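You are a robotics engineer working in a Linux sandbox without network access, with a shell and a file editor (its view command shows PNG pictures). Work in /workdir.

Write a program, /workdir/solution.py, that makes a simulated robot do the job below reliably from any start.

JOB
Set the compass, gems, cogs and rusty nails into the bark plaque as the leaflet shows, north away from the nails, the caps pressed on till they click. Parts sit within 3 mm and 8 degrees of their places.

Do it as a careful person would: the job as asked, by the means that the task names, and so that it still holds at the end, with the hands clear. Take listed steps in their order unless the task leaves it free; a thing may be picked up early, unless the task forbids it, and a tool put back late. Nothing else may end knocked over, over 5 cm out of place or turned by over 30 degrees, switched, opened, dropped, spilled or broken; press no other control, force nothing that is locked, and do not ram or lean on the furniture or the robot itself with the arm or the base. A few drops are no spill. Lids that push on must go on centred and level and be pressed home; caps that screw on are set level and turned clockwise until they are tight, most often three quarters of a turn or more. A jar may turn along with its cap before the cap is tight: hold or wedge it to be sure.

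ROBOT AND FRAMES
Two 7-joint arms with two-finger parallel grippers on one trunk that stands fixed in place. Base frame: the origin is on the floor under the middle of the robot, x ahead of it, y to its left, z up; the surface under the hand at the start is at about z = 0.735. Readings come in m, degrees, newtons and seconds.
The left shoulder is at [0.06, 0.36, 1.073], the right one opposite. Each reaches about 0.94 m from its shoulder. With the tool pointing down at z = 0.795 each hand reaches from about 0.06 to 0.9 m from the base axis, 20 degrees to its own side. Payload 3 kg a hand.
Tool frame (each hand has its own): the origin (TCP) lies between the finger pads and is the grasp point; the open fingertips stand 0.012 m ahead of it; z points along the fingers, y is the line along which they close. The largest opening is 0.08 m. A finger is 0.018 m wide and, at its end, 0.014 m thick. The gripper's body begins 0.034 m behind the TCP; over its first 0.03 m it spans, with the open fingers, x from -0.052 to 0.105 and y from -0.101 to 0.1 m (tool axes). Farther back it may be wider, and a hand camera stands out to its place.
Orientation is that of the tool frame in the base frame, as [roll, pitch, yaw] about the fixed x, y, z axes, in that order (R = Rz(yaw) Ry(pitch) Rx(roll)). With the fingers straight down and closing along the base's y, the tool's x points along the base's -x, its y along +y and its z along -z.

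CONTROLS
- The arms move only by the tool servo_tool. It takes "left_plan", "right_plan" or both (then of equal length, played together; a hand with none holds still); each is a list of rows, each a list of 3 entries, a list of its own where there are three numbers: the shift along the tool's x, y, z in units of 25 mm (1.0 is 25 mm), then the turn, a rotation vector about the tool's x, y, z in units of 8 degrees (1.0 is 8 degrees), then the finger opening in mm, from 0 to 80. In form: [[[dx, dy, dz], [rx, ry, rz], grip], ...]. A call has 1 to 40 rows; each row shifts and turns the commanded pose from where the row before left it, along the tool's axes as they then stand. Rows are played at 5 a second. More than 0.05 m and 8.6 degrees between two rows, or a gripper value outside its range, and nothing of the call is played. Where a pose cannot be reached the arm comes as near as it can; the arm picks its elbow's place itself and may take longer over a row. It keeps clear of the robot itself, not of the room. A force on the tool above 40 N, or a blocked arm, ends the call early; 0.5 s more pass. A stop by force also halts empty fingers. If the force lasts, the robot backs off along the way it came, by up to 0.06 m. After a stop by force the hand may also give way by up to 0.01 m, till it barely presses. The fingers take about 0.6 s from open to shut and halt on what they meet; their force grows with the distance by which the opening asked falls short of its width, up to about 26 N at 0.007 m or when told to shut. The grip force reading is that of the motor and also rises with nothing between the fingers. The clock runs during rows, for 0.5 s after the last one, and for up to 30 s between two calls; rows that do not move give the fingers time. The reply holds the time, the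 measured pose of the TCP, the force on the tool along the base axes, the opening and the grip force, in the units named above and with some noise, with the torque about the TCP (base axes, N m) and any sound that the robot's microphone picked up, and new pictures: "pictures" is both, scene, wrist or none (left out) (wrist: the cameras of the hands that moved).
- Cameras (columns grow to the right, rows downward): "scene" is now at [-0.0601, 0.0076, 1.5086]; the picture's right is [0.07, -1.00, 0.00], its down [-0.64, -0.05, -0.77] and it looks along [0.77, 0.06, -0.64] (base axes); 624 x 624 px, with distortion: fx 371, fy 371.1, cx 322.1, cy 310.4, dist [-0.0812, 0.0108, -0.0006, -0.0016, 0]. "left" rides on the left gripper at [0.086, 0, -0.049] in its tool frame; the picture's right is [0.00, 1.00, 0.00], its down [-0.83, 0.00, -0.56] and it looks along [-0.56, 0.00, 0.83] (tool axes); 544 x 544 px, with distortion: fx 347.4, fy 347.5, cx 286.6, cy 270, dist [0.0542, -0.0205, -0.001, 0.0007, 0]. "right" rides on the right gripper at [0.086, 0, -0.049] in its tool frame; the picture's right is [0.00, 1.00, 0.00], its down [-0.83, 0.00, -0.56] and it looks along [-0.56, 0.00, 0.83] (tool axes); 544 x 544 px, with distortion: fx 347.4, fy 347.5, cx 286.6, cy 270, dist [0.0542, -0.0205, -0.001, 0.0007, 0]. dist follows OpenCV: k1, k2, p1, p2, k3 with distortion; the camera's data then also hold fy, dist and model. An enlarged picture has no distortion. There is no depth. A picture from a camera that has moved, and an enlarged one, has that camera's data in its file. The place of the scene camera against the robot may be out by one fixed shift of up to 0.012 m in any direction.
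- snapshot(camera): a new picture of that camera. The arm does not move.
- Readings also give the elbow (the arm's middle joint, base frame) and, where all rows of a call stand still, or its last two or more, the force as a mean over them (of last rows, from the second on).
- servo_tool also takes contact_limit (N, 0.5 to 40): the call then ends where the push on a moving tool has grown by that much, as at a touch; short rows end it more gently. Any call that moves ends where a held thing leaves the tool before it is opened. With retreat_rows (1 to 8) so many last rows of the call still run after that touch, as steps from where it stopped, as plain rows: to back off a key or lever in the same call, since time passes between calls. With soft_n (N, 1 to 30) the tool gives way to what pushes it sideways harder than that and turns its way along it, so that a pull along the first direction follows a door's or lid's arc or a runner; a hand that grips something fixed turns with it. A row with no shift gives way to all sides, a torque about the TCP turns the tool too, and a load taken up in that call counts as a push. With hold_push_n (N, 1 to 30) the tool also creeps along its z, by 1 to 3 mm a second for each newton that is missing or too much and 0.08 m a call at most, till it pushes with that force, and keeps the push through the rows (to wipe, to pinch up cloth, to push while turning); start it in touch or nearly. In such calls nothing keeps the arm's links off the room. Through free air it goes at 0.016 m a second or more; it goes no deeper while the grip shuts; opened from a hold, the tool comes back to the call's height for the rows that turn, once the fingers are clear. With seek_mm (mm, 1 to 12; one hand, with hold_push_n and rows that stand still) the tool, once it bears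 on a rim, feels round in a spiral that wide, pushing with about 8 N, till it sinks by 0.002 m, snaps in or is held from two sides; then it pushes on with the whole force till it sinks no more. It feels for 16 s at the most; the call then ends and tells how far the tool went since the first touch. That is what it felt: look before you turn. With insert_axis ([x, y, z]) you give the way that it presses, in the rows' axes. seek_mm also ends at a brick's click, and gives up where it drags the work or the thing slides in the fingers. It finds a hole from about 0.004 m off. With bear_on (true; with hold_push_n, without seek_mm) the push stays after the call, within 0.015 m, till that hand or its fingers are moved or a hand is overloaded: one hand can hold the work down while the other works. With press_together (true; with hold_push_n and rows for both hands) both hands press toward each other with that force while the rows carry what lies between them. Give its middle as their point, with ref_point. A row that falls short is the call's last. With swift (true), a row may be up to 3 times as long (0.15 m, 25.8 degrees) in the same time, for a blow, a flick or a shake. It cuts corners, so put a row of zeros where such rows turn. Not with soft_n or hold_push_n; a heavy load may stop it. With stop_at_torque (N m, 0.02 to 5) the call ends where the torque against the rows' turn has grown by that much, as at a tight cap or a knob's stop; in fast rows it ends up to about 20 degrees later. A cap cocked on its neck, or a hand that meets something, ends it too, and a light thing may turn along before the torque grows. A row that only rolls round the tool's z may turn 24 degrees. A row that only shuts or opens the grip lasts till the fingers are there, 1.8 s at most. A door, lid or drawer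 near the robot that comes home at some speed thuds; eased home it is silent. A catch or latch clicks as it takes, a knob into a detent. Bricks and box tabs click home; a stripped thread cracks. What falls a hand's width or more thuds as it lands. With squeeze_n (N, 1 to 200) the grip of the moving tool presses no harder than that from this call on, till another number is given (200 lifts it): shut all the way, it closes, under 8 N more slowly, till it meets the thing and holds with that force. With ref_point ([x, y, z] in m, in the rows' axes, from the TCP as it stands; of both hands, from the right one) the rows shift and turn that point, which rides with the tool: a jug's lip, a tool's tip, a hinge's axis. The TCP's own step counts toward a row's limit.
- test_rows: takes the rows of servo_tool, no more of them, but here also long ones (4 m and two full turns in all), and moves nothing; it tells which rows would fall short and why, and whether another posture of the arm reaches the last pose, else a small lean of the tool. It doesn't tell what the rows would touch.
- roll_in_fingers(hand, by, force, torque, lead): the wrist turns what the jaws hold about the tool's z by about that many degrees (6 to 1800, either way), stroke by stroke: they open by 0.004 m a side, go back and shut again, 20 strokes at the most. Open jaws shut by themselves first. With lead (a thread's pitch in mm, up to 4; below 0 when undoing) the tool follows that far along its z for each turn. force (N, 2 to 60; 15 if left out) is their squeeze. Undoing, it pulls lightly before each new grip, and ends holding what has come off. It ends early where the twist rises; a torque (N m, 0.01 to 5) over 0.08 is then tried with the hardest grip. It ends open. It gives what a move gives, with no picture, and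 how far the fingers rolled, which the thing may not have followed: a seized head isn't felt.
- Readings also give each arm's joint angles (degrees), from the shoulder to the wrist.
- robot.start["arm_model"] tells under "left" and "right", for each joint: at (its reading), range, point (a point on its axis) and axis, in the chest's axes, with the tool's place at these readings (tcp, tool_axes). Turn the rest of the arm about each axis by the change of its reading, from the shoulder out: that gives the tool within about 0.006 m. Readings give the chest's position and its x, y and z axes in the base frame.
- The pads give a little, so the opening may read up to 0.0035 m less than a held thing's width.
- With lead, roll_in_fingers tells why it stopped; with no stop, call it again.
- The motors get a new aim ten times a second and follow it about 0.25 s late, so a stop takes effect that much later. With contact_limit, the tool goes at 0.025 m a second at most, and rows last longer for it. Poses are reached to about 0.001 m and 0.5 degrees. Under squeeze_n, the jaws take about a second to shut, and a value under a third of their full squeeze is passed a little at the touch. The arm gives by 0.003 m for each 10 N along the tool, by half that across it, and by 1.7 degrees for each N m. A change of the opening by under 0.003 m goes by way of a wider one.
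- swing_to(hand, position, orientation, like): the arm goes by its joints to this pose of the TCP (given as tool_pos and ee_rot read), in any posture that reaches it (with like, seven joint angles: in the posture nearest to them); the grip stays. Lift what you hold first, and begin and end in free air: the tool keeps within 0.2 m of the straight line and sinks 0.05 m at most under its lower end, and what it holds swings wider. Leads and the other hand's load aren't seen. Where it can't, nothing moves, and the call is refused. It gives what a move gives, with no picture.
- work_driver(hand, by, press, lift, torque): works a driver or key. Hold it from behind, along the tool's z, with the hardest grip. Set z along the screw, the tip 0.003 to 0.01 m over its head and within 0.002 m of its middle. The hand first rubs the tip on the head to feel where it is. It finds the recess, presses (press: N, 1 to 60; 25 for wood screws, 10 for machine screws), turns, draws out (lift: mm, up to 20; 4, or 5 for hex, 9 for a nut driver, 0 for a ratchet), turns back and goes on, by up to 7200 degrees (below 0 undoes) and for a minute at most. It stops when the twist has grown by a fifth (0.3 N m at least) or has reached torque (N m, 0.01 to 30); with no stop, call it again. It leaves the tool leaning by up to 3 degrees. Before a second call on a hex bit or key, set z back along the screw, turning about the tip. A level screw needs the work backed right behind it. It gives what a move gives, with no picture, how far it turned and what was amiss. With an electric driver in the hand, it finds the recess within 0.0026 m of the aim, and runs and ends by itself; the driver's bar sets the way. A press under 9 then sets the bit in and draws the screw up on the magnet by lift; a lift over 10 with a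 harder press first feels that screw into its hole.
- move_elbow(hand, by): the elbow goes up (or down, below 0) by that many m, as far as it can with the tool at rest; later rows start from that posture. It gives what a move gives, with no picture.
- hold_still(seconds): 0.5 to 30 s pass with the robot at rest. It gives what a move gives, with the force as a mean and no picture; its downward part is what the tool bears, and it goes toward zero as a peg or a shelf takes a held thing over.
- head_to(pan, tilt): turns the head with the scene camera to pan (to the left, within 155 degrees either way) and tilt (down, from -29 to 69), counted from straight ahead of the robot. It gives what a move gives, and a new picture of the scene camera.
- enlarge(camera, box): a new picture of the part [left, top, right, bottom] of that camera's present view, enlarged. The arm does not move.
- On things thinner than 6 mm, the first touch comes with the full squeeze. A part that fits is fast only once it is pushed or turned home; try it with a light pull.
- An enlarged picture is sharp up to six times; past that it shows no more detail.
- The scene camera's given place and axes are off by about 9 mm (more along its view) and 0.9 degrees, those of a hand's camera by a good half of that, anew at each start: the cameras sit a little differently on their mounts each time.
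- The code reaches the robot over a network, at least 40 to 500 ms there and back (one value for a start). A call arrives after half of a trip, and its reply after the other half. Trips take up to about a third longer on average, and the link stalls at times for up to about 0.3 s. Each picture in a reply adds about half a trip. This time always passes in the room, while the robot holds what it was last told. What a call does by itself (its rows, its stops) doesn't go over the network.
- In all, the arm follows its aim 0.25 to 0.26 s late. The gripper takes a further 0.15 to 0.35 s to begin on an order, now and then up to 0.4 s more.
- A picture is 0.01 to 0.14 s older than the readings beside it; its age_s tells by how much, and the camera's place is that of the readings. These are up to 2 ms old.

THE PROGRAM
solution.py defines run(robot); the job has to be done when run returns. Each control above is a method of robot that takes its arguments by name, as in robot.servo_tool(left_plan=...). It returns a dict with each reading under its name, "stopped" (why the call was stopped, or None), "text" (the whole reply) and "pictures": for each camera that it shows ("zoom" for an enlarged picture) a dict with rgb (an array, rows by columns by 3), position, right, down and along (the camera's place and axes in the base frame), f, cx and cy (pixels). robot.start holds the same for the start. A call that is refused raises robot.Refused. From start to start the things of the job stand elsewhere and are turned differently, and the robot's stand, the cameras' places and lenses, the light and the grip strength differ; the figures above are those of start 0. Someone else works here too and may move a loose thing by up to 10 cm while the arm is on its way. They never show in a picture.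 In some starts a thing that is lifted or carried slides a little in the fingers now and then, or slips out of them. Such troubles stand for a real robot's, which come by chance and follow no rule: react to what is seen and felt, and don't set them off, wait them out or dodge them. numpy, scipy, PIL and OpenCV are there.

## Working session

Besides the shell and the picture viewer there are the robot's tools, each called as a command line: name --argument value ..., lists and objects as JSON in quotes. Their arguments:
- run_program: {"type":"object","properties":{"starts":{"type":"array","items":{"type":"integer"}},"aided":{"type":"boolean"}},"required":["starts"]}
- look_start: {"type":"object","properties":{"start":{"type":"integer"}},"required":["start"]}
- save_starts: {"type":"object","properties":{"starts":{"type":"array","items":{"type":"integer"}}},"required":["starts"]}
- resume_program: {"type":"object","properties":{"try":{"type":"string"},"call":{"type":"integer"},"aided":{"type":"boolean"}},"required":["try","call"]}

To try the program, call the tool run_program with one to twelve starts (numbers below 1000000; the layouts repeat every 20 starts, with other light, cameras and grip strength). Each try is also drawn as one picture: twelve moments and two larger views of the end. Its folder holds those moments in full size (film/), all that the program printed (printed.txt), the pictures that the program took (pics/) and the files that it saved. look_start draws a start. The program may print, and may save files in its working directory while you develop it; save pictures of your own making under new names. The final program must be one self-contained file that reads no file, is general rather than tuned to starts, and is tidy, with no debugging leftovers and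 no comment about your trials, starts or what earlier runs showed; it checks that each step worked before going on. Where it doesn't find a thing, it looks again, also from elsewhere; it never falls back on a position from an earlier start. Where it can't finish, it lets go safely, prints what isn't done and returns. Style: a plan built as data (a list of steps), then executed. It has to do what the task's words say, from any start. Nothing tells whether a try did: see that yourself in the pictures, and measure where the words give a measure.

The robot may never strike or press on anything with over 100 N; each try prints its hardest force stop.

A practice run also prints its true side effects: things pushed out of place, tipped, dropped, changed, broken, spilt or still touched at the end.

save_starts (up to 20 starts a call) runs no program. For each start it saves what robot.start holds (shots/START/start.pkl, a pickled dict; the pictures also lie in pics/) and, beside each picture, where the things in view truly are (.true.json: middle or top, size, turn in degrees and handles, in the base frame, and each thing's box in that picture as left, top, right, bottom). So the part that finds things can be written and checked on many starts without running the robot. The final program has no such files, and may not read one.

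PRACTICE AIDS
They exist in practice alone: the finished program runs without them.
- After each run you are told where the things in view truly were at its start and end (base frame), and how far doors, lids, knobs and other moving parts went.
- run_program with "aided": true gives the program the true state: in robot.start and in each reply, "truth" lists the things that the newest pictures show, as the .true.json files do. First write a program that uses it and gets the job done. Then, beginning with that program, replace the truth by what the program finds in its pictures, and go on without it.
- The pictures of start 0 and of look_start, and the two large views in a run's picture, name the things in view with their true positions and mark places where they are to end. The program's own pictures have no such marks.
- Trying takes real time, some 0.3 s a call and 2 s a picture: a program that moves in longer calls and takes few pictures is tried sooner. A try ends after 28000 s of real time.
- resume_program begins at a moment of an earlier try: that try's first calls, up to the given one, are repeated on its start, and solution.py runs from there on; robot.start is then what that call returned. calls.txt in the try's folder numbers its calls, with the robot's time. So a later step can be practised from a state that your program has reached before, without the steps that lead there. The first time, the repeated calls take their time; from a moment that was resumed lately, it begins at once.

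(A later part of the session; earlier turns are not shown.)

```bash
cd /workdir && cat src/2_*.py
```

```text
# -------------------------------------------------------------------------------------- vision

BOARD_COLOUR = np.array([158, 140, 95])
COLOURS = {     # ranges of brightness, redness and blueness
    "brass": ((3.6, 5.6), (0.10, 0.28), (-1.20, -0.72)),
    "copper": ((3.4, 5.4), (0.47, 0.70), (-0.58, -0.42)),
    "steel": ((4.2, 5.6), (-0.03, 0.03), (-0.18, 0.00)),
    "black": ((2.0, 4.0), (-0.04, 0.04), (-0.15, 0.05)),
    "glare on black": ((2.0, 5.6), (-0.04, 0.04), (-0.15, 0.05)),
    "teal": ((3.4, 5.4), (-2.00, -0.35), (-0.30, 0.20)),
    "orange": ((3.8, 5.2), (0.38, 0.66), (-1.10, -0.66)),
    "rust": ((3.4, 4.2), (0.29, 0.38), (-0.60, -0.42)),
}


def blur(image, width):
    return cv2.GaussianBlur(image, (0, 0), width)


class View:
    """An undistorted picture and the pose of the camera that took it."""

    def __init__(self, picture, pose, gain=1.0):
        self.rgb = np.float32(blur(np.float32(picture["rgb"]), 0.9) * gain)
        self.pose, self.likenesses = pose, {}
        self.focus, self.middle = picture["f"], np.array([picture["cx"], picture["cy"]])

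    @property
    def eye(self):
        return self.pose[:3, 3]

    @cached_property
    def tones(self):
        """Brightness, redness and blueness, each on a log scale."""
        red, green, blue = np.moveaxis(np.log(self.rgb + 12), -1, 0)
        return np.dstack([(red + green + blue) / 3, red - green, blue - green])

    @cached_property
    def grain(self):
        """How clearly an edge runs through each pixel, as a vector at twice the angle of its normal."""
        across, down = (cv2.Sobel(self.tones, -1, *order, scale=1 / 8) for order in ((1, 0), (0, 1)))
        xx, yy, xy = ((a * b).sum(-1) for a, b in ((across, across), (down, down), (across, down)))
        return np.dstack([xx - yy, 2 * xy]) / (xx + yy + 0.025 ** 2)[..., None]

    def likeness(self, colour):
        """From 0 to 1, how much each pixel is of this colour."""
        if colour not in self.likenesses:
            low, high = np.float32(COLOURS[colour]).T
            excess = (self.tones - np.clip(self.tones, low, high)) / np.float32((0.2, 0.05, 0.07))
            self.likenesses[colour] = np.exp(-np.minimum((excess ** 2).sum(-1), 20))
        return self.likenesses[colour]

    def project(self, points):
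        local = (points - self.eye) @ self.pose[:3, :3]
        return local[..., :2] / np.maximum(local[..., 2:], MM) * self.focus + self.middle

    def meets(self, points, z):
        """Where the rays through these points are at height z."""
        return self.eye + (points - self.eye) * (z - self.eye[2]) / (points[..., 2:] - self.eye[2])

    def scale(self, point):
        """Pixels per metre at this point."""
        return self.focus / max((point - self.eye) @ self.pose[:3, 2], 0.03)

    def shows(self, points):
        pixels = self.project(points)
        return ((pixels > 1) & (pixels < np.array(self.rgb.shape[1::-1]) - 2)).all(-1)

    def sample(self, image, points):
        """The image's values at a two-dimensional array of points."""
        return cv2.remap(image, np.float32(self.project(points)), None, cv2.INTER_LINEAR,
                         borderMode=cv2.BORDER_REPLICATE)

    def from_above(self, image, xs, ys, z):
        return self.sample(image, grid(xs, ys, z).reshape(len(xs), len(ys), 3))

    def edge_grain(self, edges):
        """The grain that these edges would give."""
        x, y = unit(self.project(edges[:, :3] + edges[:, 3:] * MM) - self.project(edges[:, :3])).T
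        return np.float32(np.column_stack([y * y - x * x, -2 * x * y]))

    def find_edges(self, edges, reach, light=None):
        """Normals of the edges, the way along them to the picture's edge, and its weight.

        With the image light, only edges count that are light on their left.
        """
        normals = unit(np.cross(edges[:, 3:], self.eye - edges[:, :3]))
        step = reach / 8
        across = edges[:, None, :3] + normals[:, None] * np.arange(-10, 11)[:, None] * step
        values = self.sample(self.tones if light is None else light, across)
        drop = values[:, :-2] - values[:, 2:]
        contrast = np.linalg.norm(drop, axis=-1) if light is None else np.maximum(drop, 0)
        inner = contrast[:, 1:-1]
        peaks = (inner >= contrast[:, :-2]) & (inner >= contrast[:, 2:])
        best = (np.sqrt(inner) * peaks * np.exp(-(np.arange(-8, 9) / 9) ** 2)).argmax(1)
        rows = np.arange(len(edges))
        before, peak, after = (contrast[rows, best + k] for k in range(3))
        fine = np.clip((after - before) / (2 * (2 * peak - before - after) + 1e-6), -0.5, 0.5)
        weights = peaks[rows, best] * self.shows(edges[:, :3]) * peak ** 2 / (peak ** 2 + 0.05 ** 2)
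        return normals, (best - 8 + fine) * step, weights


def solve(jacobian, offsets, weights, leeway, drift, tolerance):
    """The robust least-squares step for values that have drifted from a guess with this leeway."""
    step, trust = np.zeros(len(leeway)), weights
    for _ in range(4):
        weighted = jacobian.T * trust / (2 * tolerance) ** 2
        step = np.linalg.solve(weighted @ jacobian + np.diag(leeway ** -2.0),
                               weighted @ offsets - drift / leeway ** 2)
        trust = weights / (1 + ((offsets - jacobian @ step) / tolerance) ** 2)
    return step


def twist_rows(points, normals, origin):
    """How far each point moves along its normal under a twist about origin."""
    return np.hstack([normals, np.cross(points - origin, normals)])


# Bare wood in the bark, as circles of (radius, x, y, z), and half the width of a groove.
BARE_SPOTS = [(27.8 * MM, *BEZEL_POCKET, -2.9 * MM), (11.7 * MM, *TEAL_POCKET, -2.9 * MM),
              (11.7 * MM, *ORANGE_POCKET, -2.9 * MM)] + [(8.7 * MM, *pin, -0.7 * MM) for pin in PINS]
BARE_GROOVE = 3.8 * MM


def plaque_edges():
    rows = [edges_of(ring(*spot, count=40)) for spot in BARE_SPOTS]
    rows += [(x + side * BARE_GROOVE, y, -2.5 * MM, 0, side, 0)
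             for x in GROOVES for side in (-1, 1) for y in np.linspace(-0.05, 0.05, 16)]
    return np.vstack(rows)


def match_plaque(view, span, headings, cell=2 * MM):
    """How well and where, within span of the origin, the plaque's pattern shows."""
    xs = np.arange(-span - 0.13, span + 0.13, cell)
    seen = np.sqrt(view.from_above(blur(view.rgb[..., 1], 1), xs, xs, 0))
    inner = xs[:round(0.26 / cell)] + span
    best = (-1, None)
    for heading in headings:
        x, y, _ = apply(turn("z", -heading), grid(inner, inner, 0)).T
        light = (abs(x) > 0.112) | (abs(y) > 0.059) | (abs(x[:, None] - GROOVES) < BARE_GROOVE).any(1)
        for radius, spot_x, spot_y, _ in BARE_SPOTS:
            light |= np.hypot(x - spot_x, y - spot_y) < radius
        pattern = blur(np.float32(light).reshape(len(inner), -1), 1)
        scores = cv2.matchTemplate(*(image - blur(image, 0.02 / cell)
                                     for image in (seen, pattern)), cv2.TM_CCOEFF_NORMED)
        _, score, _, (column, row) = cv2.minMaxLoc(scores)
        if score > best[0]:
            best = score, shift(row * cell - span, column * cell - span) @ turn("z", heading)
    return best


def colour_gain(views):
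    """The gains that give the board beside the plaque its proper colour."""
    beside = grid(np.linspace(-0.12, 0.12, 30), (-0.11, -0.095, -0.08, 0.08, 0.095, 0.11), BOARD)
    colours = np.vstack([view.sample(view.rgb, beside[None])[0][view.shows(beside)] for view in views]) + 1
    return BOARD_COLOUR / np.median(colours / colours[:, 1:2], axis=0) / np.percentile(colours[:, 1], 70)


def calibrate(shots, plaque, mount, plaque_leeway, mount_leeway):
    """Fits the plaque's pose in the base frame and a camera's pose on its carrier.

    The shots are pairs of a picture and the carrier's pose. Gives both poses, the camera's
    colour gain and the share of the plaque's edges that lie where they should.
    """
    edges = plaque_edges()
    views = [View(picture, inverse(plaque) @ carrier @ mount) for picture, carrier in shots]
    rough = [match_plaque(view, 0.04, (-2, 0, 2), 1 * MM)[1] for view in views]
    leeway, drift = np.concatenate([plaque_leeway, mount_leeway]), np.zeros(12)
    for reach in np.array([0, 3, 3, 2, 1.5, 1.5, 1.2]) * MM:
        gain, equations = colour_gain(views), []
        for view, seen in zip(views, rough):
            light = np.float32(np.sqrt(np.maximum(view.rgb @ (gain * (-0.1, 1, -0.8)), 0)) / 8)
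            normals, offsets, weights = view.find_edges(edges, reach or MM, light)
            if not reach:
                offsets = ((apply(seen, edges[:, :3]) - edges[:, :3]) * normals).sum(1)
                weights = view.shows(edges[:, :3])
            by_camera = twist_rows(edges[:, :3], normals, view.eye).reshape(-1, 3) @ view.pose[:3, :3]
            equations.append(np.column_stack([twist_rows(edges[:, :3], normals, 0), -by_camera.reshape(-1, 6),
                                              offsets, weights]))
        table = np.vstack(equations)
        step = solve(table[:, :12], table[:, 12], table[:, 13], leeway, drift, (reach or 8 * MM) / 4)
        drift += step
        plaque, mount = plaque @ nudged(np.eye(4), step[:6]), mount @ nudged(np.eye(4), step[6:])
        for view, (_, carrier) in zip(views, shots):
            view.pose = inverse(plaque) @ carrier @ mount
    agreement = min(np.average(abs(rows[:, 12]) < 0.6 * MM, weights=rows[:, 13] + 1e-9) for rows in equations)
    return plaque, mount, gain, agreement


def plaque_drift(before, now, cell=0.5 * MM):
    """How the plaque has slid between its cleats since the same view before; None if it is hidden."""
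    xs, ys = np.arange(-0.112, 0.112, cell), np.arange(-0.058, 0.058, cell)
    flat = [view.from_above(view.tones[..., 0], xs, ys, 0) for view in (before, now)]
    old, new = (np.uint8(np.clip(128 + 200 * (blur(image, 1.5) - blur(image, 8)), 0, 255)) for image in flat)
    marks = cv2.goodFeaturesToTrack(old, 400, 0.01, 7)
    moved, found, error = cv2.calcOpticalFlowPyrLK(old, new, marks, None, winSize=(17, 17), maxLevel=1)
    kept = (found[:, 0] > 0) & (error[:, 0] < 10)
    if kept.sum() < 20:
        return None
    start, end = (points[kept, 0, ::-1] * cell + (xs[0], ys[0]) for points in (marks, moved))
    slide = np.median(end - start, axis=0)
    rows = np.column_stack([np.tile(np.eye(2), (len(start), 1)), (start[:, ::-1] * (-1, 1)).ravel()])
    x, y, spin = solve(rows, (end - start - slide).ravel(), np.ones(len(rows)), np.array([MM, MM, 0.01]),
                       np.zeros(3), 0.3 * MM)
    return shift(*(slide + (x, y))) @ turn("z", np.degrees(spin))
```

```bash
cd /workdir && cat src/3_*.py
```

```text
# ------------------------------------------------------------------------------- finding parts

@dataclass(eq=False)
class Part:
    kind: Kind
    pose: np.ndarray
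    score: float = 0        # how well the pictures agree with this pose, from 0 to 1

    @property
    def middle(self):
        return self.pose[:3, 3]

    @property
    def tilt(self):
        """Degrees by which it leans away from the attitude that it is to end in."""
        return abs(angle(self.pose[:3, 2], UP) - (90 if self.kind is NAIL else 0))

    @property
    def block(self):
        return cylinder(self.pose, self.kind.radius, self.kind.height)


def doubt_of(shifts, turns, axes=np.eye(3)):
    """The twists, as columns, by which a pose may be off: so many mm along and degrees about the axes."""
    return np.kron(np.eye(2), axes) * np.append(np.multiply(shifts, MM), np.radians(turns))


LEVEL_DOUBT, TUMBLED_DOUBT = doubt_of((4, 4, 0.4), (0.7, 0.7, 8)), doubt_of((4, 4, 1), (8, 8, 8))


def fineness(view, pose):
    """How closely this view tells where an edge lies."""
    return max(0.4 * MM, 1.2 / view.scale(pose[:3, 3]))


def visible_edges(kind, pose, view):
    """The edges that neither board nor plaque hides, and their share of all."""
    edges = kind.edges(pose, view.eye)
    seen = view.shows(edges[:, :3])
    for block, top in ((WORK_BOARD, BOARD), (PLAQUE, 0)):
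        if (below := edges[:, 2] < top - 2 * MM).any():
            seen &= ~(below & block.covers(view.meets(edges[:, :3], top - MM)))
    return (edges[seen] if seen.sum() > 8 else edges), seen.mean()


def refine(kind, pose, views, doubt):
    """Moves the pose until the part's edges lie on those in the views."""
    drift = np.zeros(6)
    for reach in np.array([2.5, 2, 2, 1.5, 1.2, 1, 0.8]) * MM:
        equations = []
        for view in views:
            edges, _ = visible_edges(kind, pose, view)
            normals, offsets, weights = view.find_edges(edges, max(reach, 2 * fineness(view, pose)))
            equations.append(np.column_stack([twist_rows(edges[:, :3], normals, pose[:3, 3]), offsets, weights]))
        table = np.vstack(equations)
        if not kind.teeth:
            table[:, 3:6] -= np.outer(table[:, 3:6] @ pose[:3, 2], pose[:3, 2])
        step = solve(table[:, :6] @ doubt, table[:, 6], table[:, 7], np.ones(6), drift, reach / 4)
        drift += step
        pose = nudged(pose, doubt @ step)
    return pose


def agreement(kind, pose, views):
    """The share of the part's edges that show where this pose has them, less for a wrong colour."""
    shares, weights, colour = [], [], "glare on black" if kind is COMPASS else kind.colour
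    for view in views:
        (edges, visible), fine = visible_edges(kind, pose, view), fineness(view, pose)
        _, offsets, sharp = view.find_edges(edges, 2 * fine)
        along = (view.sample(view.grain, edges[None, :, :3])[0] * view.edge_grain(edges)).sum(1)
        found = (sharp > 0) * np.exp(-(offsets / fine) ** 2) * np.clip(2 * along, 0, 1)
        middle = edges[:, :3].mean(0)
        inside = middle + (edges[:, :3] - middle) * np.array([0.3, 0.55, 0.8])[:, None, None]
        shares.append(found.mean() * min(view.sample(view.likeness(colour), inside).mean() / 0.3, 1))
        weights.append(visible)
    return np.dot(shares, weights) / (sum(weights) + 1e-9) * max(weights) ** 0.4


def scan(kind, poses, offsets, views, keep):
    """The best few of the poses, each moved by the offset at which its edges follow the views' grain."""
    totals = np.zeros((len(poses), len(offsets)))
    for view in views:
        grain = blur(view.grain, 0.7 * MM * view.scale(poses[0][:3, 3]))
        steps = np.float32(offsets @ view.pose[:3, :3]).T[:, None]
        for total, pose in zip(totals, poses):
            edges = kind.edges(pose, view.eye)
            x, y, z = np.float32(apply(inverse(view.pose), edges[:, :3])).T[..., None] + steps
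            zoom, (column, row) = np.float32(view.focus) / z, np.float32(view.middle)
            seen = cv2.remap(grain, x * zoom + column, y * zoom + row, cv2.INTER_NEAREST)
            total += (seen @ view.edge_grain(edges)[..., None]).mean(0)[:, 0]
    return [shift(*offsets[totals[k].argmax()]) @ poses[k] for k in np.argsort(-totals.max(1))[:keep]]


def with_spin(kind, pose, views):
    """The pose turned about its axis to fit a cog's holes or the compass's red north."""
    if kind.holes:
        return max((pose @ turn("z", 360 * k / kind.teeth) for k in range(kind.teeth)),
                   key=lambda turned: agreement(kind, turned, views))
    if kind is COMPASS:
        view = max(views, key=lambda view: unit(view.eye - pose[:3, 3]) @ pose[:3, 2])
        dial = np.array([ring(radius * MM, z=6.1 * MM, count=180) for radius in np.linspace(10, 18.5, 20)])
        red, green, blue = view.sample(view.rgb, apply(pose, dial)).reshape(-1, 3).T
        x, y, _ = np.clip(red - green - abs(green - blue) - 8, 0, 12) @ dial.reshape(-1, 3)
        return pose @ turn("z", np.degrees(np.arctan2(-x, y)))
    return pose


def best_fit(kind, poses, offsets, views, doubt, keep):
    fits = [refine(kind.plain, pose, views, doubt) for pose in scan(kind.plain, poses, offsets, views, keep)]
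    pose = with_spin(kind, max(fits, key=lambda fit: agreement(kind.plain, fit, views)), views)
    if kind.holes:
        pose = refine(kind, pose, views, doubt)
    return Part(kind, pose, agreement(kind, pose, views))


def phases(kind, count):
    return [turn("z", 360 * k / count / kind.teeth) for k in range(count)] if kind.teeth else [np.eye(4)]


@cache
def attitudes(kind, tumbled):
    """The ways in which a part may stand or, if it has tumbled, lean or lie."""
    if kind is NAIL:
        slopes = (-18, -12, -6, 6, 12, 18) if tumbled else (0,)
        return [turn("ZY", (heading, 90 + slope)) for heading in range(0, 360, 2) for slope in slopes]
    if not tumbled:
        return phases(kind, 6)
    count = 150 if kind.domed else 300
    z, around = np.linspace(-0.999, 0.999, count), np.arange(count) * 2.39996
    axes = np.column_stack([np.sqrt(1 - z * z) * np.cos(around), np.sqrt(1 - z * z) * np.sin(around), z])
    return [frame((0, 0, 0), axis, UP) @ phase for axis in axes for phase in phases(kind, 4)
            if axis[2] > -0.05 or kind.domed]


def resting_fit(kind, views, guess, span, tumbled):
    """The best fit for a part that rests within span of the first view's ray through guess."""
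    view, fits = views[0], []
    steps = np.arange(-span, span + MM, 1.5 * MM)
    offsets = grid(steps, steps, 0)
    colour = blur(view.likeness(kind.colour), 0.5 * kind.radius * view.scale(guess))
    colour = view.sample(colour, (guess + offsets)[None])[0]
    offsets = offsets[colour >= (0 if kind is COMPASS else 0.6) * colour.max()]
    doubt, keep = (TUMBLED_DOUBT, 8) if tumbled else (LEVEL_DOUBT, 3)
    for level in (TABLE, BOARD, RACK_NOTCH, RACK_TOP, -NAIL.radius, 0):
        around = view.meets(guess, level + 7 * MM) + grid(*[(-1, 0, 1)] * 2, 0) * (span + tumbled * kind.size)
        if any(level in supports(kind, x, y) for x, y, _ in [*around, guess]):
            poses = [shift(*view.meets(guess, level + kind.depth(attitude))) @ attitude
                     for attitude in attitudes(kind, tumbled)]
            fit = best_fit(kind, poses, offsets, views, doubt, keep)
            if kind is NAIL:
                fit = slid_fit(fit, fit.pose[:3, 2], views, doubt)
            fits.append((fit.score - 0.15 * (level not in supports(kind, *fit.middle[:2]) and not tumbled), fit))
    return max(fits, key=lambda fit: fit[0])[1]


def slid_fit(part, way, views, doubt):
    """The best fit for the part somewhere along a line."""
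    poses = [part.pose] + [part.pose @ turn("x", 180)] * (part.kind is NAIL)
    return best_fit(part.kind, poses, np.outer(np.arange(-0.035, 0.035, MM), unit(way)), views, doubt, 2)


def identify(kind, views, guess, span):
    """The likeliest pose of a part near guess: level, tumbled or, given two views, perched on something."""
    best = resting_fit(kind, views, guess, span, False)
    if best.score < (0.72 if len(views) == 1 else 1 if kind.domed else 0.8):
        tumbled = resting_fit(kind, views, guess, span, True)
        if tumbled.tilt > (2 if kind is NAIL else 12) and tumbled.score > best.score + 0.05:
            best = tumbled
    if best.score < 0.7 and len(views) > 1:
        for view in views[-2:]:
            alone = identify(kind, [view], guess, span)
            perched = slid_fit(alone, view.eye - alone.middle, views, PERCHED_DOUBT)
            if perched.score > best.score + 0.08:
                best = perched
    return best


def held_fit(kind, pose, tool, view):
    """The pose of a part between the fingers, which was last known to be at pose."""
    axes, steps = tool[:3, :3], np.arange(-9, 9.1, 1.5) * MM
    firm, loose = doubt_of((0.3, 0.3, 0.3), (0.5, 0.7, 0.5), axes), doubt_of((2, 0.3, 2), (1, 8, 1), axes)
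    turns, tips, offsets = [np.eye(4)], range(-24, 25, 8), grid(steps, 0, steps) @ axes.T
    if kind is NAIL:        # seen end on, it shows only how far it has slid lengthwise
        loose, tips, offsets = firm, [0], np.outer(np.arange(-15, 15, 0.5) * MM, pose[:3, 2])
    elif kind.teeth:
        turns = [turn("z", spin) for spin in np.linspace(-180, 180, 7) / kind.teeth]
        for doubt in (firm, loose):
            doubt[3:, 5] += pose[:3, 2] * np.radians(8) * np.sign(pose[:3, 2] @ axes[:, 2])
    unmoved = best_fit(kind, [pose @ turned for turned in turns], np.zeros((1, 3)), [view], firm, 2)
    poses = [nudged(pose, np.append((0, 0, 0), axes[:, 1] * np.radians(tip))) @ turned
             for tip in tips for turned in turns]
    moved = best_fit(kind, poses, offsets, [view], loose, 6)
    differs = distance(moved.pose, unmoved.pose) > MM or twist_angle(moved.pose, unmoved.pose) > 3 + 9 * kind.domed
    return moved if differs and moved.score > unmoved.score + (0.04 if kind is NAIL else 0.1) else unmoved


def seated_fit(kind, seat, views):
    """The best fit for a part at its seat or close to it."""
    steps = np.arange(-4.5, 4.6, 1.5) * MM
    return best_fit(kind, [seat @ phase for phase in phases(kind, 6)], grid(steps, steps, 0), views,
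                    doubt_of((2, 2, 0.4), (1.5, 1.5, 8)), 3)


def in_seat(part, seat, slack=1.0):
    """Whether the part is well within what the job allows."""
    miss, period = inverse(seat) @ part.pose, part.kind.period
    spin = wrap(np.degrees(np.arctan2(miss[1, 0], miss[0, 0])), period) if period else 0
    near = distance(seat, part.pose) < (2 if part.kind is NAIL else 2.6) * MM * slack
    return near and max(angle(miss[:3, 2], UP), abs(spin)) < 5 * slack


def spot(kind, view, middle, radius, before=None):
    """(strength, place) of the patches round middle that have this part's colour and size.

    Patches on the mottled bark count little, unless they are new since the same view before.
    """
    cell, z = 1.5 * MM, BOARD + min(kind.radius * 4, kind.height / 2)
    xs, ys = (np.arange(centre - radius, centre + radius, cell) for centre in middle[:2])
    places = grid(xs, ys, z).reshape(len(xs), len(ys), 3)
    size, smooth = kind.radius / cell, 0.5 * cell * view.scale(middle)
    colour = view.sample(blur(view.likeness(kind.colour), smooth), places) * view.shows(places)
    if kind is NAIL:
        bars = (cv2.warpAffine(np.pad(np.full((3, 99), 1 / 297), ((48, 48), (0, 0))),
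                               cv2.getRotationMatrix2D((49, 49), heading, 1), (99, 99)) for heading in range(0, 180, 3))
        ridges = colour - blur(colour, 3 * size)
        strength = np.max([cv2.filter2D(ridges, -1, bar) for bar in bars], axis=0)
    else:
        grain = np.dstack([view.grain, np.linalg.norm(view.grain, axis=-1)])
        grain = blur(view.sample(blur(grain, smooth), places), 0.8 * size)
        roundness = np.minimum((grain[..., 2] - np.linalg.norm(grain[..., :2], axis=-1)) / 0.3, 1)
        strength = roundness * (blur(colour, 0.5 * size) - 0.6 * blur(colour, 1.6 * size))
    strength *= view.shows(places) & (places[..., 0] < BACK_LIMIT) & (abs(places[..., 1]) < SIDE_LIMIT)
    on_plaque = PLAQUE.covers(view.meets(places, 0))
    if before is None:
        strength *= 1 - 0.7 * on_plaque
    else:
        change = np.minimum(np.linalg.norm(blur(view.tones - before.tones, 1), axis=-1) / 0.25, 1) ** 2
        strength *= 1 - 0.7 * on_plaque * (1 - blur(view.sample(change, places), 0.4 * size))
    peaks = (strength == ndimage.maximum_filter(strength, 9)) & (strength > 0.08)
    return list(zip(strength[peaks], places[peaks]))


def survey(looks, wanted, known):
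    """The likeliest poses of the wanted kinds of part, leaving out what the known parts explain.

    Each look holds the arguments that spot takes after the kind.
    """
    found = []
    for kind in sorted(dict.fromkeys(wanted), key=lambda kind: -kind.size):
        patches = sorted(((*patch, look[0]) for look in looks for patch in spot(kind, *look)), key=lambda p: -p[0])
        fits, count = [], wanted.count(kind)
        others = [part for part in known + found if part.kind is not NAIL or kind is NAIL]
        for strength, place, view in patches:
            if len(fits) >= count + 8 or sum(fit.score > 0.7 for fit in fits) >= count:
                break
            explained = [part for part in others + fits if part.score > 0.55 or part.kind is kind]
            if not overlaps(explained, view, place):
                fit = identify(kind, [view], place, 0.03 if kind is NAIL else 0.003 + kind.radius / 3)
                fit.score *= min(strength / 0.4, 1) ** 0.3 * (not overlaps(explained, view, fit.middle))
                fits.append(fit)
        found += [fit for fit in sorted(fits, key=lambda fit: -fit.score)[:count] if fit.score > 0.42]
    return found


def overlaps(parts, view, place):
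    """Whether the ray through this place passes through one of the parts."""
    ray = view.meets(place, np.arange(TABLE, 0.03, 2 * MM)[:, None])
    return bool(parts) and Room([part.block for part in parts]).gaps(ray).min() < 2 * MM
```

```bash
cd /workdir && cat src/4_*.py src/5_*.py
```

```text
# ----------------------------------------------------------------------------------- obstacles

@dataclass
class Block:
    """A box whose upright edges are rounded; a cylinder if they are rounded all the way."""
    pose: np.ndarray
    half: tuple
    rounding: float = 0

    def covers(self, points):
        """Whether the points lie over or under it, if it stands square."""
        return (abs(np.asarray(points)[..., :2] - self.pose[:2, 3]) < self.half[:2]).all(-1)


def slab(x, y, top):
    """A block on the table, between the x and y limits in mm."""
    return Block(shift(np.mean(x) * MM, np.mean(y) * MM, top - 0.1), (np.ptp(x) * MM / 2, np.ptp(y) * MM / 2, 0.1))


def cylinder(pose, radius, height):
    return Block(pose, (radius, radius, height / 2), radius)


WORK_BOARD = slab((-145, 155), (-370, 370), BOARD)
PLAQUE = slab((-110, 110), (-59, 59), 0)
RACK = slab((-40, 96), (145, 255), RACK_TOP)
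FIXTURES = [
    slab((-900, 900), (-1500, 1500), TABLE), WORK_BOARD, PLAQUE,
    slab((-124, 124), (-18, 18), -8 * MM), slab((-18, 18), (-71, 71), -8 * MM),     # cleats
    slab((-40, 96), (145, 155), RACK_TOP), slab((-40, 96), (245, 255), RACK_TOP),   # rails of the nail rack
    slab((-150, 175), (408, 660), 48 * MM), slab((-110, 140), (440, 630), 75 * MM),  # washing basket
    slab((-150, 250), (-700, -398), 5 * MM),                                        # folded shirts
] + [cylinder(shift(*pin, PIN_TOP / 2), 2.5 * MM, PIN_TOP) for pin in PINS]
LEAFLET_SLOPE = 26


def find_leaflet(view):
    """The leaflet, which leans back from the dark line at its foot."""
    line = grid(4.5 * MM, np.linspace(-0.12, 0.12, 60), MM)
    feet = [turn("z", heading) @ shift(x, 0, TABLE) for heading in np.arange(-6, 6, 0.5)
            for x in np.arange(0.16, 0.21, 0.5 * MM)]
    light = view.sample(view.tones[..., 0], np.array([apply(foot, line) for foot in feet]))
    foot = feet[np.median(light, axis=1).argmin()]
    return Block(foot @ turn("y", LEAFLET_SLOPE) @ shift(0.05, 0, 0.15), (0.05, 0.31, 0.16))


@cache
def hand_points(opening):
    """Points on the hand in the tool's frame, and how many of the first are on the fingers; opening in mm."""
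    finger = [grid(np.linspace(-9, 9, 5), np.linspace(0, 14, 4), (-6, 1, 5, 9)),
              grid(np.linspace(-6.5, 6.5, 4), np.linspace(0, 14, 4), 12),
              grid((-10, 0, 10), (12, 20), -15), grid((-10.5, 0, 10.5), (11, 18, 26), (-24, -32))]
    finger = np.vstack(finger) + (0, opening / 2, 0)
    body = [grid(np.linspace(-x, x, count), np.linspace(-102, 102, 19), z)
            for x, count, z in ((20, 5, -34), (26, 2, -55), (32, 2, -90))]
    body += [grid((-52, -41, -30), (-18, 0, 18), (-45, -65, -86)),      # box on its back
             grid((74, 86, 98), (-13, 0, 13), -48), grid(112, (-13, 0, 13), (-60, -85))]    # camera
    body += [ring(radius, z=z, count=16) for radius, z in ((48, -110), (75, -135), (75, -200), (75, -270))]
    return np.vstack([finger, finger * (1, -1, 1), *body]) * MM, 2 * len(finger)


class Room:
    """Measures gaps to a set of blocks. Height over a level top counts fourfold."""

    def __init__(self, blocks):
        self.blocks = list(blocks)
        poses = np.array([inverse(block.pose) for block in blocks])
        self.axes = np.float32(poses[:, :3, :3].transpose(1, 0, 2))
        self.offsets = np.float32(poses[:, :3, 3].T[..., None])
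        self.rounding = np.float32([[block.rounding] for block in blocks])
        self.half = np.float32([block.half for block in blocks]).T[..., None]
        self.stretch = np.float32(np.where(abs(poses[:, 2, 2:3]) > 0.98, 4, 1))

    def gaps(self, points):
        x, y, z = abs(self.axes @ np.float32(points.T) + self.offsets) - self.half
        x, y, z = x + self.rounding, y + self.rounding, z * self.stretch
        flat = np.hypot(np.maximum(x, 0), np.maximum(y, 0)) + np.minimum(np.maximum(x, y), 0) - self.rounding
        return (np.hypot(np.maximum(flat, 0), np.maximum(z, 0)) + np.minimum(np.maximum(flat, z), 0)).min(0)

    def hand_gap(self, tool, opening):
        """The least gap round the hand, less an allowance for all but the fingers."""
        points, count = hand_points(round(opening / MM))
        fingers, body = (gaps.min() for gaps in np.split(self.gaps(apply(tool, points)), [count]))
        return min(fingers, body - np.clip(body / 3, 0, 3 * MM))

    def hidden_share(self, points, eye):
        along = np.geomspace(0.01, 1, 24)[:, None, None]
        gaps = self.gaps((points + along * (eye - points)).reshape(-1, 3))
        return (gaps.reshape(len(along), -1).min(0) < 0).mean()


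def supports(kind, x, y):
    """The heights at which such a part may rest at this place."""
    if kind is NAIL and RACK.covers((x, y)):
        return RACK_TOP, RACK_NOTCH
    if PLAQUE.covers((x, y)):
        return (0, -NAIL.radius) if kind is NAIL else (0,)
    return (BOARD if WORK_BOARD.covers((x, y)) else TABLE),


# ---------------------------------------------------------------------------- cameras and arms

HAND_CAMERA = shift(0.086, 0, -0.0498) @ turn("xyz", (-34.25, 0, 90))
FINGERTIP = 12 * MM
ARM_LENGTH, WRIST_OFFSET, HAND_LENGTH = 0.719, 0.088, 0.207
CALIBRATION_POSES = ((-0.07, -0.09, 0.15, 0, 0), (-0.02, 0.06, 0.13, -20, 10),     # x, y, z, yaw, lean
                     (0, -0.08, 0.12, 90, -10), (-0.02, 0, 0.14, 170, 10))


def tool_pose(position, yaw=0.0, lean=0.0, roll=0.0):
    """Fingers down. At yaw 0 the camera looks north; a positive lean raises it."""
    return make_pose(turn("ZYX", (yaw, lean, roll))[:3, :3] * (-1, 1, -1), position)


def tool_angles(tool):
    return Rotation.from_matrix(tool[:3, :3] * (-1, 1, -1)).as_euler("ZYX", degrees=True)


def stated_pose(picture):
    return frame(picture["position"], picture["along"], picture["right"])


class Camera:
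    """A camera on a carrier: the head or a tool."""

    def __init__(self, robot, name, mount):
        self.robot, self.name, self.mount = robot, name, mount
        self.lens = robot.start["pictures"].get(name) or robot.snapshot(camera=name)["pictures"][name]
        self.carrier = stated_pose(self.lens)       # in the base frame
        self.plaque = np.eye(4)                     # in the base frame
        self.gain = np.ones(3)

    @property
    def pose(self):
        return inverse(self.plaque) @ self.carrier @ self.mount

    def picture(self, points):
        """An enlarged picture that holds these points."""
        lens, size = self.lens, len(self.lens["rgb"])
        local = apply(inverse(self.pose), points)
        flat = np.clip(local[:, :2] / np.maximum(local[:, 2:], 0.02), -1.2, 1.2)
        pixels = flat * (1 + lens["dist"][0] * (flat ** 2).sum(1, keepdims=True)) * lens["f"]
        pixels = np.clip(pixels + (lens["cx"], lens["cy"]), 0, size)
        side = int(np.clip(np.ptp(pixels, axis=0).max(), size / 6, size))
        left, top = (int(v) for v in np.clip((pixels.min(0) + pixels.max(0) - side) / 2, 0, size - side))
        return self.robot.enlarge(camera=self.name, box=[left, top, left + side, top + side])["pictures"]["zoom"]

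    def view(self, middle, radius):
        around = middle + ring(radius, count=8) @ frame(middle, middle - self.pose[:3, 3], self.pose[:3, 0])[:3, :3].T
        return View(self.picture(around), self.pose, self.gain)

    def plaque_shot(self):
        return self.picture(grid((-0.105, 0.11), (-0.075, 0.075), 0)), self.carrier

    def calibrate(self, shots, plaque_leeway, mount_leeway):
        plaque, mount, gain, agreement = calibrate(shots, self.plaque, self.mount, plaque_leeway, mount_leeway)
        if agreement < 0.55:
            raise Setback(f"the {self.name} camera cannot make out the plaque")
        self.plaque, self.mount, self.gain = plaque, mount, gain


class Arm:
    def __init__(self, robot, side):
        self.robot, self.side = robot, side
        self.inward = 1 if side == "right" else -1
        self.camera = Camera(robot, side, HAND_CAMERA)
        self.shoulder = np.add(robot.start["arm_model"][side]["point"][0], robot.start["chest position"])
        self.heard, self.rest_joints = "", None
        self.read(robot.start)
        self.commanded = self.camera.carrier        # in the base frame
        self.opening = min(self.width, 0.08)

    def read(self, reply):
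        self.camera.carrier = shift(*reply[f"{self.side}_tool_pos"]) @ turn("xyz", reply[f"{self.side}_ee_rot"])
        self.width = reply[f"{self.side}_gripper_width"]
        self.joints = np.array(reply[f"{self.side}_joint angles"])
        self.heard += str(reply.get("heard", ""))

    @property
    def at(self):
        return inverse(self.camera.plaque) @ self.camera.carrier

    @property
    def aim(self):
        return inverse(self.camera.plaque) @ self.commanded

    def wrist(self, tool):
        """From the shoulder to the wrist."""
        return apply(tool, (0, 0, -HAND_LENGTH)) - apply(inverse(self.camera.plaque), self.shoulder)

    def easy_yaw(self, tool):
        """The yaw at which the last joint stands in the middle of its range."""
        x, y, _ = self.wrist(tool)
        return np.degrees(np.arctan2(y, x)) + 45 * self.inward

    def coordinates(self, tool):
        """Position, yaw, lean and roll, with the yaw counted the way that the wrist can turn."""
        yaw, lean, roll = tool_angles(tool)
        easy = self.easy_yaw(tool)
        return np.array([*tool[:3, 3], easy + wrap(yaw - easy), lean, roll])

    def slack(self, tool):
        """By how much the arm is short of being stretched out."""
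        wrist = self.wrist(tool)
        along = wrist @ tool[:3, 2]
        return ARM_LENGTH - np.hypot(along, np.sqrt(wrist @ wrist - along ** 2) - WRIST_OFFSET)

    def strain(self, tool):
        """A cost that grows toward the limits of the arm's reach and of its wrist."""
        twist = abs(self.coordinates(tool)[3] - self.easy_yaw(tool))
        slack = self.slack(tool)
        return twist / 400 + max(twist - 135, 0) / 6 + (max(0.03 - slack, 0) * 55) ** 2 + 100 * (slack < 0 or twist > 162)

    def drawn_in(self, tool):
        """The pose moved toward the shoulder until it is within easy reach."""
        while self.slack(tool) < 0.025:
            tool = shift(*unit(self.wrist(tool)[:2]) * -0.01) @ tool
        return tool

    def between(self, start, goal, stride, swing=8.0):
        a, b = self.coordinates(start), self.coordinates(goal)
        count = int(max(distance(start, goal) / stride, abs(b - a)[3:].sum() / swing)) + 1
        return [tool_pose(c[:3], *c[3:]) for c in np.linspace(a, b, count + 1)[1:]]

    def rows(self, poses):
        steps = [inverse(a) @ b for a, b in zip([self.aim] + poses, poses)]
        return [[(step[:3, 3] / 0.025).tolist(),
                 (Rotation.from_matrix(step[:3, :3]).as_rotvec(degrees=True) / 8).tolist(),
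                 float(np.clip(self.opening / MM, 0, 80))] for step in steps]

    def path(self, goals, stride, swing=8.0):
        return [pose for a, b in zip([self.aim, *goals], goals) for pose in self.between(a, b, stride, swing)]

    def play(self, poses, **options):
        reply = self.robot.servo_tool(**{f"{self.side}_plan": self.rows(poses)}, **options)
        self.read(reply)
        self.commanded = self.camera.carrier if reply["stopped"] else self.camera.plaque @ poses[-1]
        return reply["stopped"]

    def move(self, *goals, stride=0.045, rest=2):
        """Moves through free air and comes to rest."""
        poses = self.path(goals, stride) + [goals[-1]] * rest
        for first in range(0, len(poses), 40):
            if stopped := self.play(poses[first:first + 40]):
                raise Setback(f"the {self.side} arm {stopped}")
        if distance(self.at, goals[-1]) > 8 * MM or twist_angle(self.at, goals[-1]) > 3:
            raise Setback(f"the {self.side} arm fell short of its goal")

    def grip(self, opening, rise=0.0):
        self.opening = opening
        self.play([raised(self.aim, rise)] * 3)

    def creep(self, goal, limit=4.0, stride=2 * MM):
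        """Moves slowly toward goal and tells whether a push of limit newtons stopped it."""
        start = self.aim
        stopped = self.play(self.path([goal], stride, 4)[:39] + [goal], contact_limit=limit)
        if stopped and "line" in stopped:
            line = [start, *self.between(start, goal, 0.2 * MM)]
            self.commanded = self.camera.plaque @ min(line, key=lambda pose: distance(pose, self.at))
        return bool(stopped)

    def seek(self):
        """Feels round, pressing lightly, until what it holds sinks in."""
        self.play([self.aim] * 6, hold_push_n=5, seek_mm=3.5, insert_axis=(-self.aim[2, :3]).tolist())
        self.commanded = self.camera.carrier

    def route(self, start, goal, room, opening):
        """Waypoints up from start, across above everything in the way, and down to goal."""
        if distance(start, goal) < 0.03 and twist_angle(start, goal) < 15:
            return [goal]
        for height, back in ((0.05, 0), (0.08, 0), (0.13, 0), (0.13, 0.04), (0.18, 0.07), (0.24, 0.1)):
            over = [shift(-back, 0, max(height - pose[2, 3], 0)) @ pose for pose in (start, goal)]
            margin = min(0.015, *(room.hand_gap(pose, opening) for pose in (start, goal)))
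            if all(room.hand_gap(pose, opening) >= margin - MM for pose in self.between(*over, 0.02)):
                break
        return [pose for pose, end in zip(over, (start, goal)) if distance(pose, end) > MM] + [goal]

    def reaches(self, *goals):
        for stride, swing in ((0.1, 25), (0.2, 50), (0.4, 90)):
            if len(poses := self.path(goals, stride, swing)) <= 40:
                break
        try:
            return "fall short" not in self.robot.test_rows(**{f"{self.side}_plan": self.rows(poses)})["text"]
        except self.robot.Refused:
            return False

    def travel(self, goal, room, **options):
        self.move(*self.route(self.aim, goal, room, max(self.width, self.opening)), **options)

    @property
    def rest_pose(self):
        return inverse(self.camera.plaque) @ tool_pose((0.42, -0.5 * self.inward, 1.03), 20 * self.inward)

    def park(self, room):
        """Goes out of the way, and back to its first posture there if the elbow has wandered."""
        if distance(self.aim, self.rest_pose) > 0.02:
            self.travel(self.rest_pose, room, rest=0)
        if abs(self.joints - self.rest_joints).max() > 25:
            rest = self.camera.plaque @ self.rest_pose
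            angles = Rotation.from_matrix(rest[:3, :3]).as_euler("xyz", degrees=True)
            with suppress(self.robot.Refused):
                self.read(self.robot.swing_to(hand=self.side, position=rest[:3, 3].tolist(),
                                              orientation=angles.tolist(), like=self.rest_joints.tolist()))
                self.commanded = self.camera.carrier

    def calibrate(self, plaque, room):
        """Looks at the plaque from four sides to learn where it is and how the camera sits on the hand."""
        self.camera.plaque, shots = plaque, []
        for x, y, z, yaw, lean in CALIBRATION_POSES:
            self.travel(self.drawn_in(tool_pose((x, y * self.inward, z), yaw * self.inward, lean)), room, rest=3)
            shots.append(self.camera.plaque_shot())
        self.camera.calibrate(shots, np.array([0.02, 0.02, 0.001, 1e-5, 1e-5, 0.05]), np.repeat([0.006, 0.012], 3))

    def face(self, target, radius, room, earlier=(), reach=0.16):
        """Goes where the camera sees the target well, and from another side than the earlier views."""
        probes = target + np.vstack([ring(0.7 * radius, count=6), [(0, 0, 0)]]) + (0, 0, 3 * MM)
        yaw_now, options = self.coordinates(self.aim)[3], []
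        for yaw, (slant, lean), far in itertools.product(range(0, 360, 20), ((36, 0), (20, 0), (50, -12), (20, 20)),
                                                         (0, 0.05)):
            tool = tool_pose((0, 0, 0), yaw, lean)
            eye = target + apply(turn("ZY", (yaw, -slant)), UP * (reach + far))
            tool[:3, 3] = eye - apply(tool, self.camera.mount[:3, 3])
            cost = abs(slant - 36) / 50 + abs(lean) / 50 + 10 * far + self.strain(tool)
            cost += abs(self.coordinates(tool)[3] - yaw_now) / 200
            cost += sum(max(45 - angle(eye - target, view.eye - target), 0) / 12 for view in earlier)
            if tool[2, 3] > 0.04:
                options.append((cost + 5 * room.hidden_share(probes, eye), tool))
        options.sort(key=lambda option: option[0])
        clear = (tool for _, tool in options if room.hand_gap(tool, 0.08) > 0.012)
        for tool in itertools.islice(clear, 12):
            route = self.route(self.aim, tool, room, max(self.width, self.opening))
            if self.reaches(*route):
                return self.move(*route)
        raise Setback(f"the {self.side} hand finds no place to look from")
```

```bash
cd /workdir && cat src/6_*.py
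```

```text
# -------------------------------------------------------------------------------- choosing grips

RELEASE = 6 * MM            # by how much the fingers open to let go
TOO_COSTLY = 20
FREE_SPOTS = sorted([(x, y) for x in (-0.11, -0.07, -0.03, 0.01, 0.05) for y in np.arange(-0.32, 0.33, 0.04)]
                    + [(-0.22, y) for y in np.arange(-0.2, 0.21, 0.05)], key=lambda spot: abs(spot[1]))


@dataclass(eq=False)
class Grip:
    arm: Arm
    tool: np.ndarray        # where the tool takes the part
    hold: np.ndarray        # the part's pose in the tool's frame
    style: tuple            # equal for grips that differ only by a turn about the part's axis
    opening: float = 0
    release: np.ndarray = None  # where the tool lets go


def cheapest_first(options, expand, limit=TOO_COSTLY):
    """Yields (cost, result) in rising order, given (cost, option) in rising order.

    expand(option) gives pairs of added cost and result; it is only called when that may matter.
    """
    waiting, serial = [], itertools.count()
    for cost, option in itertools.chain(options, [(limit, None)]):
        while waiting and waiting[0][0] <= min(cost, limit):
            yield heapq.heappop(waiting)[::2]
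        if cost >= limit:
            return
        for added, result in expand(option):
            heapq.heappush(waiting, (cost + added, next(serial), result))


def crowding(gap):
    return TOO_COSTLY if gap < 0.7 * MM else 3 * max(1 - gap / (6 * MM), 0) ** 2


def width_across(kind, hold):
    """How far the fingers must open to clear the part on both sides."""
    return 2 * abs(apply(hold, kind.shells[0])[:, 1]).max()


@cache
def grip_shapes(kind):
    """(cost, style, tool pose in the part's frame) of the grips that close across the part's axis."""
    shapes = []
    line = grid(0, 0, np.arange(0.25 * MM, min(kind.bodies[0][2][1] * MM, kind.height), 0.5 * MM) - kind.height / 2)
    for lean, back, aside in itertools.product(np.arange(-150, 151, 7.5), (0, 1.2, 2.5, 4, 6), (0, -3, 3, -6, 6)):
        tool = tool_pose((0, 0, 0), 0, lean) @ shift(aside * MM, 0, (kind.bite - back) * MM - FINGERTIP)
        x, _, z = apply(inverse(tool), line).T
        touching = ((abs(x) < 8 * MM) & (z < FINGERTIP - (MM if abs(lean) > 40 else 0))).sum() / 2
        if touching >= 4:
            shapes.append((back / 3 + abs(aside) / 4 + max(6.5 - touching, 0) / 2, (lean, back, aside), tool))
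    return shapes


def grips(part, arms, rough=False):
    """Yields (cost, grip), cheapest first. arms maps each arm to what it costs to call on it.

    A rough grip takes a tumbled gem or cap from above in whatever way it lies.
    """
    kind = part.kind
    if rough:
        base = shift(*part.middle)
    elif part.tilt < 8 and kind is not NAIL:
        base = frame(part.middle, UP, part.pose[:3, 0])
    else:
        base = frame(part.middle, part.pose[:3, 2], UP)
    options = []
    for spin in range(0, 360, 18):
        spun = base @ turn("z", spin)
        if abs(spun[2, 1]) < 0.35:
            options += [(cost + abs(spun[2, 1]) * 8 + abs(abs(style[0]) - 90 * (kind is NAIL)) / 25, (spun, style, tool))
                        for cost, style, tool in grip_shapes(kind) if spun[2, :3] @ tool[:3, 2] < -0.64]

    def with_arms(option):
        spun, style, tool = option
        tool = spun @ tool
        for arm, cost in arms.items():
            swing = abs(arm.coordinates(tool)[3] - yaws[arm])
            yield cost + arm.strain(tool) + swing / 500, Grip(arm, tool, inverse(tool) @ part.pose, style)

    yaws = {arm: arm.coordinates(arm.aim)[3] for arm in arms}
    return cheapest_first(sorted(options, key=lambda option: option[0]), with_arms)


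def fitting(kind, room, grip):
    """Yields the added cost and the grip with the best opening at which the hand gets to the part."""
    way = [grip.tool, grip.tool @ shift(0, 0, -0.012), grip.tool @ shift(0, 0, -0.03), shift(0, 0, 0.012) @ grip.tool]
    options = []
    for spare, cost in ((8 * MM, 0), (4 * MM, 1)):
        opening, gap = width_across(kind, grip.hold) + spare, 1
        for tool in way:
            if gap > 0:
                gap = min(gap, room.hand_gap(tool, opening))
        options.append((cost + crowding(gap), replace(grip, opening=opening)))
        if options[-1][0] < 1:
            break
    yield min(options, key=lambda option: option[0])


def release_cost(kind, grip, tool, room):
    cost = grip.arm.strain(tool)
    if cost < TOO_COSTLY:
        cost += crowding(room.hand_gap(tool, width_across(kind, grip.hold) + RELEASE))
    return cost


def seatings(kind, seat, grip, room):
    """(cost, tool pose), cheapest first, of the ways to let the part go in or just over its seat."""
    if kind is NAIL:
        level = frame(seat[:3, 3], seat[:3, 2], UP) @ inverse(frame((0, 0, 0), UP, -grip.hold[2, :3]))
        goals = [(drop / 4 - 1, shift(0, 0, drop * MM) @ level) for drop in (4, 5, 6.5, 8, 10)]
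    else:
        goals = [(0, seat @ turn("z", spin)) for spin in np.arange(0, 360, kind.period or 18)]
        if kind is not CAP:
            fingertips = apply(seat @ inverse(grip.hold), hand_points(round(2 * kind.radius / MM))[0])[:, 2].min()
            drop = np.clip(1.5 * MM - fingertips, 0, 2.5 * MM)
            goals = [(drop / MM, raised(goal, drop)) for _, goal in goals]
    tools = [(cost, goal @ inverse(grip.hold)) for cost, goal in goals]
    lean = angle(-UP, tools[0][1][:3, 2])
    options = [(cost + (max(lean - 15, 0) / 10) ** 2 + release_cost(kind, grip, tool, room), tool)
               for cost, tool in tools if lean < 34]
    return sorted((option for option in options if option[0] < TOO_COSTLY), key=lambda option: option[0])


def free_spots(part, room):
    """(cost, place) of the best few places with room all round to put the part down."""
    reach = grid(0, np.linspace(-1, 1, 11), 0) * part.kind.size if part.kind is NAIL else ring(part.kind.radius, count=12)
    spots = []
    for x, y in FREE_SPOTS:
        level, *others = {supports(CAP, x + dx, y + dy)[0] for dx, dy, _ in reach * 1.2}
        if level < 0 and not others and room.gaps(reach + (x, y, level + 7.5 * MM)).min() > 0.024:
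            far = np.hypot(x + 0.15, y) * 6 + np.linalg.norm((x, y) - part.middle[:2]) * 2
            spots.append((far + (level == TABLE) * 0.6, np.array([x, y, level])))
    return sorted(spots, key=lambda spot: spot[0])[:3]


def set_downs(kind, grip, spots, room, on_side=False):
    """(cost, tool pose), cheapest first, of a few ways to put the part down level or on its side."""
    options = []
    for lean in np.arange(-30, 46, 7.5):
        tilt = Part(kind, tool_pose((0, 0, 0), 0, lean) @ grip.hold).tilt
        off = abs(tilt - 90) * 1.2 if on_side else tilt
        if off > (8 if kind is NAIL else 35):
            continue
        for yaw in range(0, 360, 30):
            tool = tool_pose((0, 0, 0), yaw, lean)
            pose = tool @ grip.hold
            if kind is not NAIL or abs(pose[0, 2]) < 0.1:
                cost = (off / 20) ** 2 + (lean / 35) ** 2 + twist_angle(pose, turn("z", -90)) / 60 * (kind.period == 360)
                options += [(cost + far, shift(*(place + UP * kind.depth(pose) - pose[:3, 3])) @ tool)
                            for far, place in spots]
    return list(itertools.islice(cheapest_first(sorted(options, key=lambda option: option[0]),
                                                lambda tool: [(release_cost(kind, grip, tool, room), tool)]), 4))
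```

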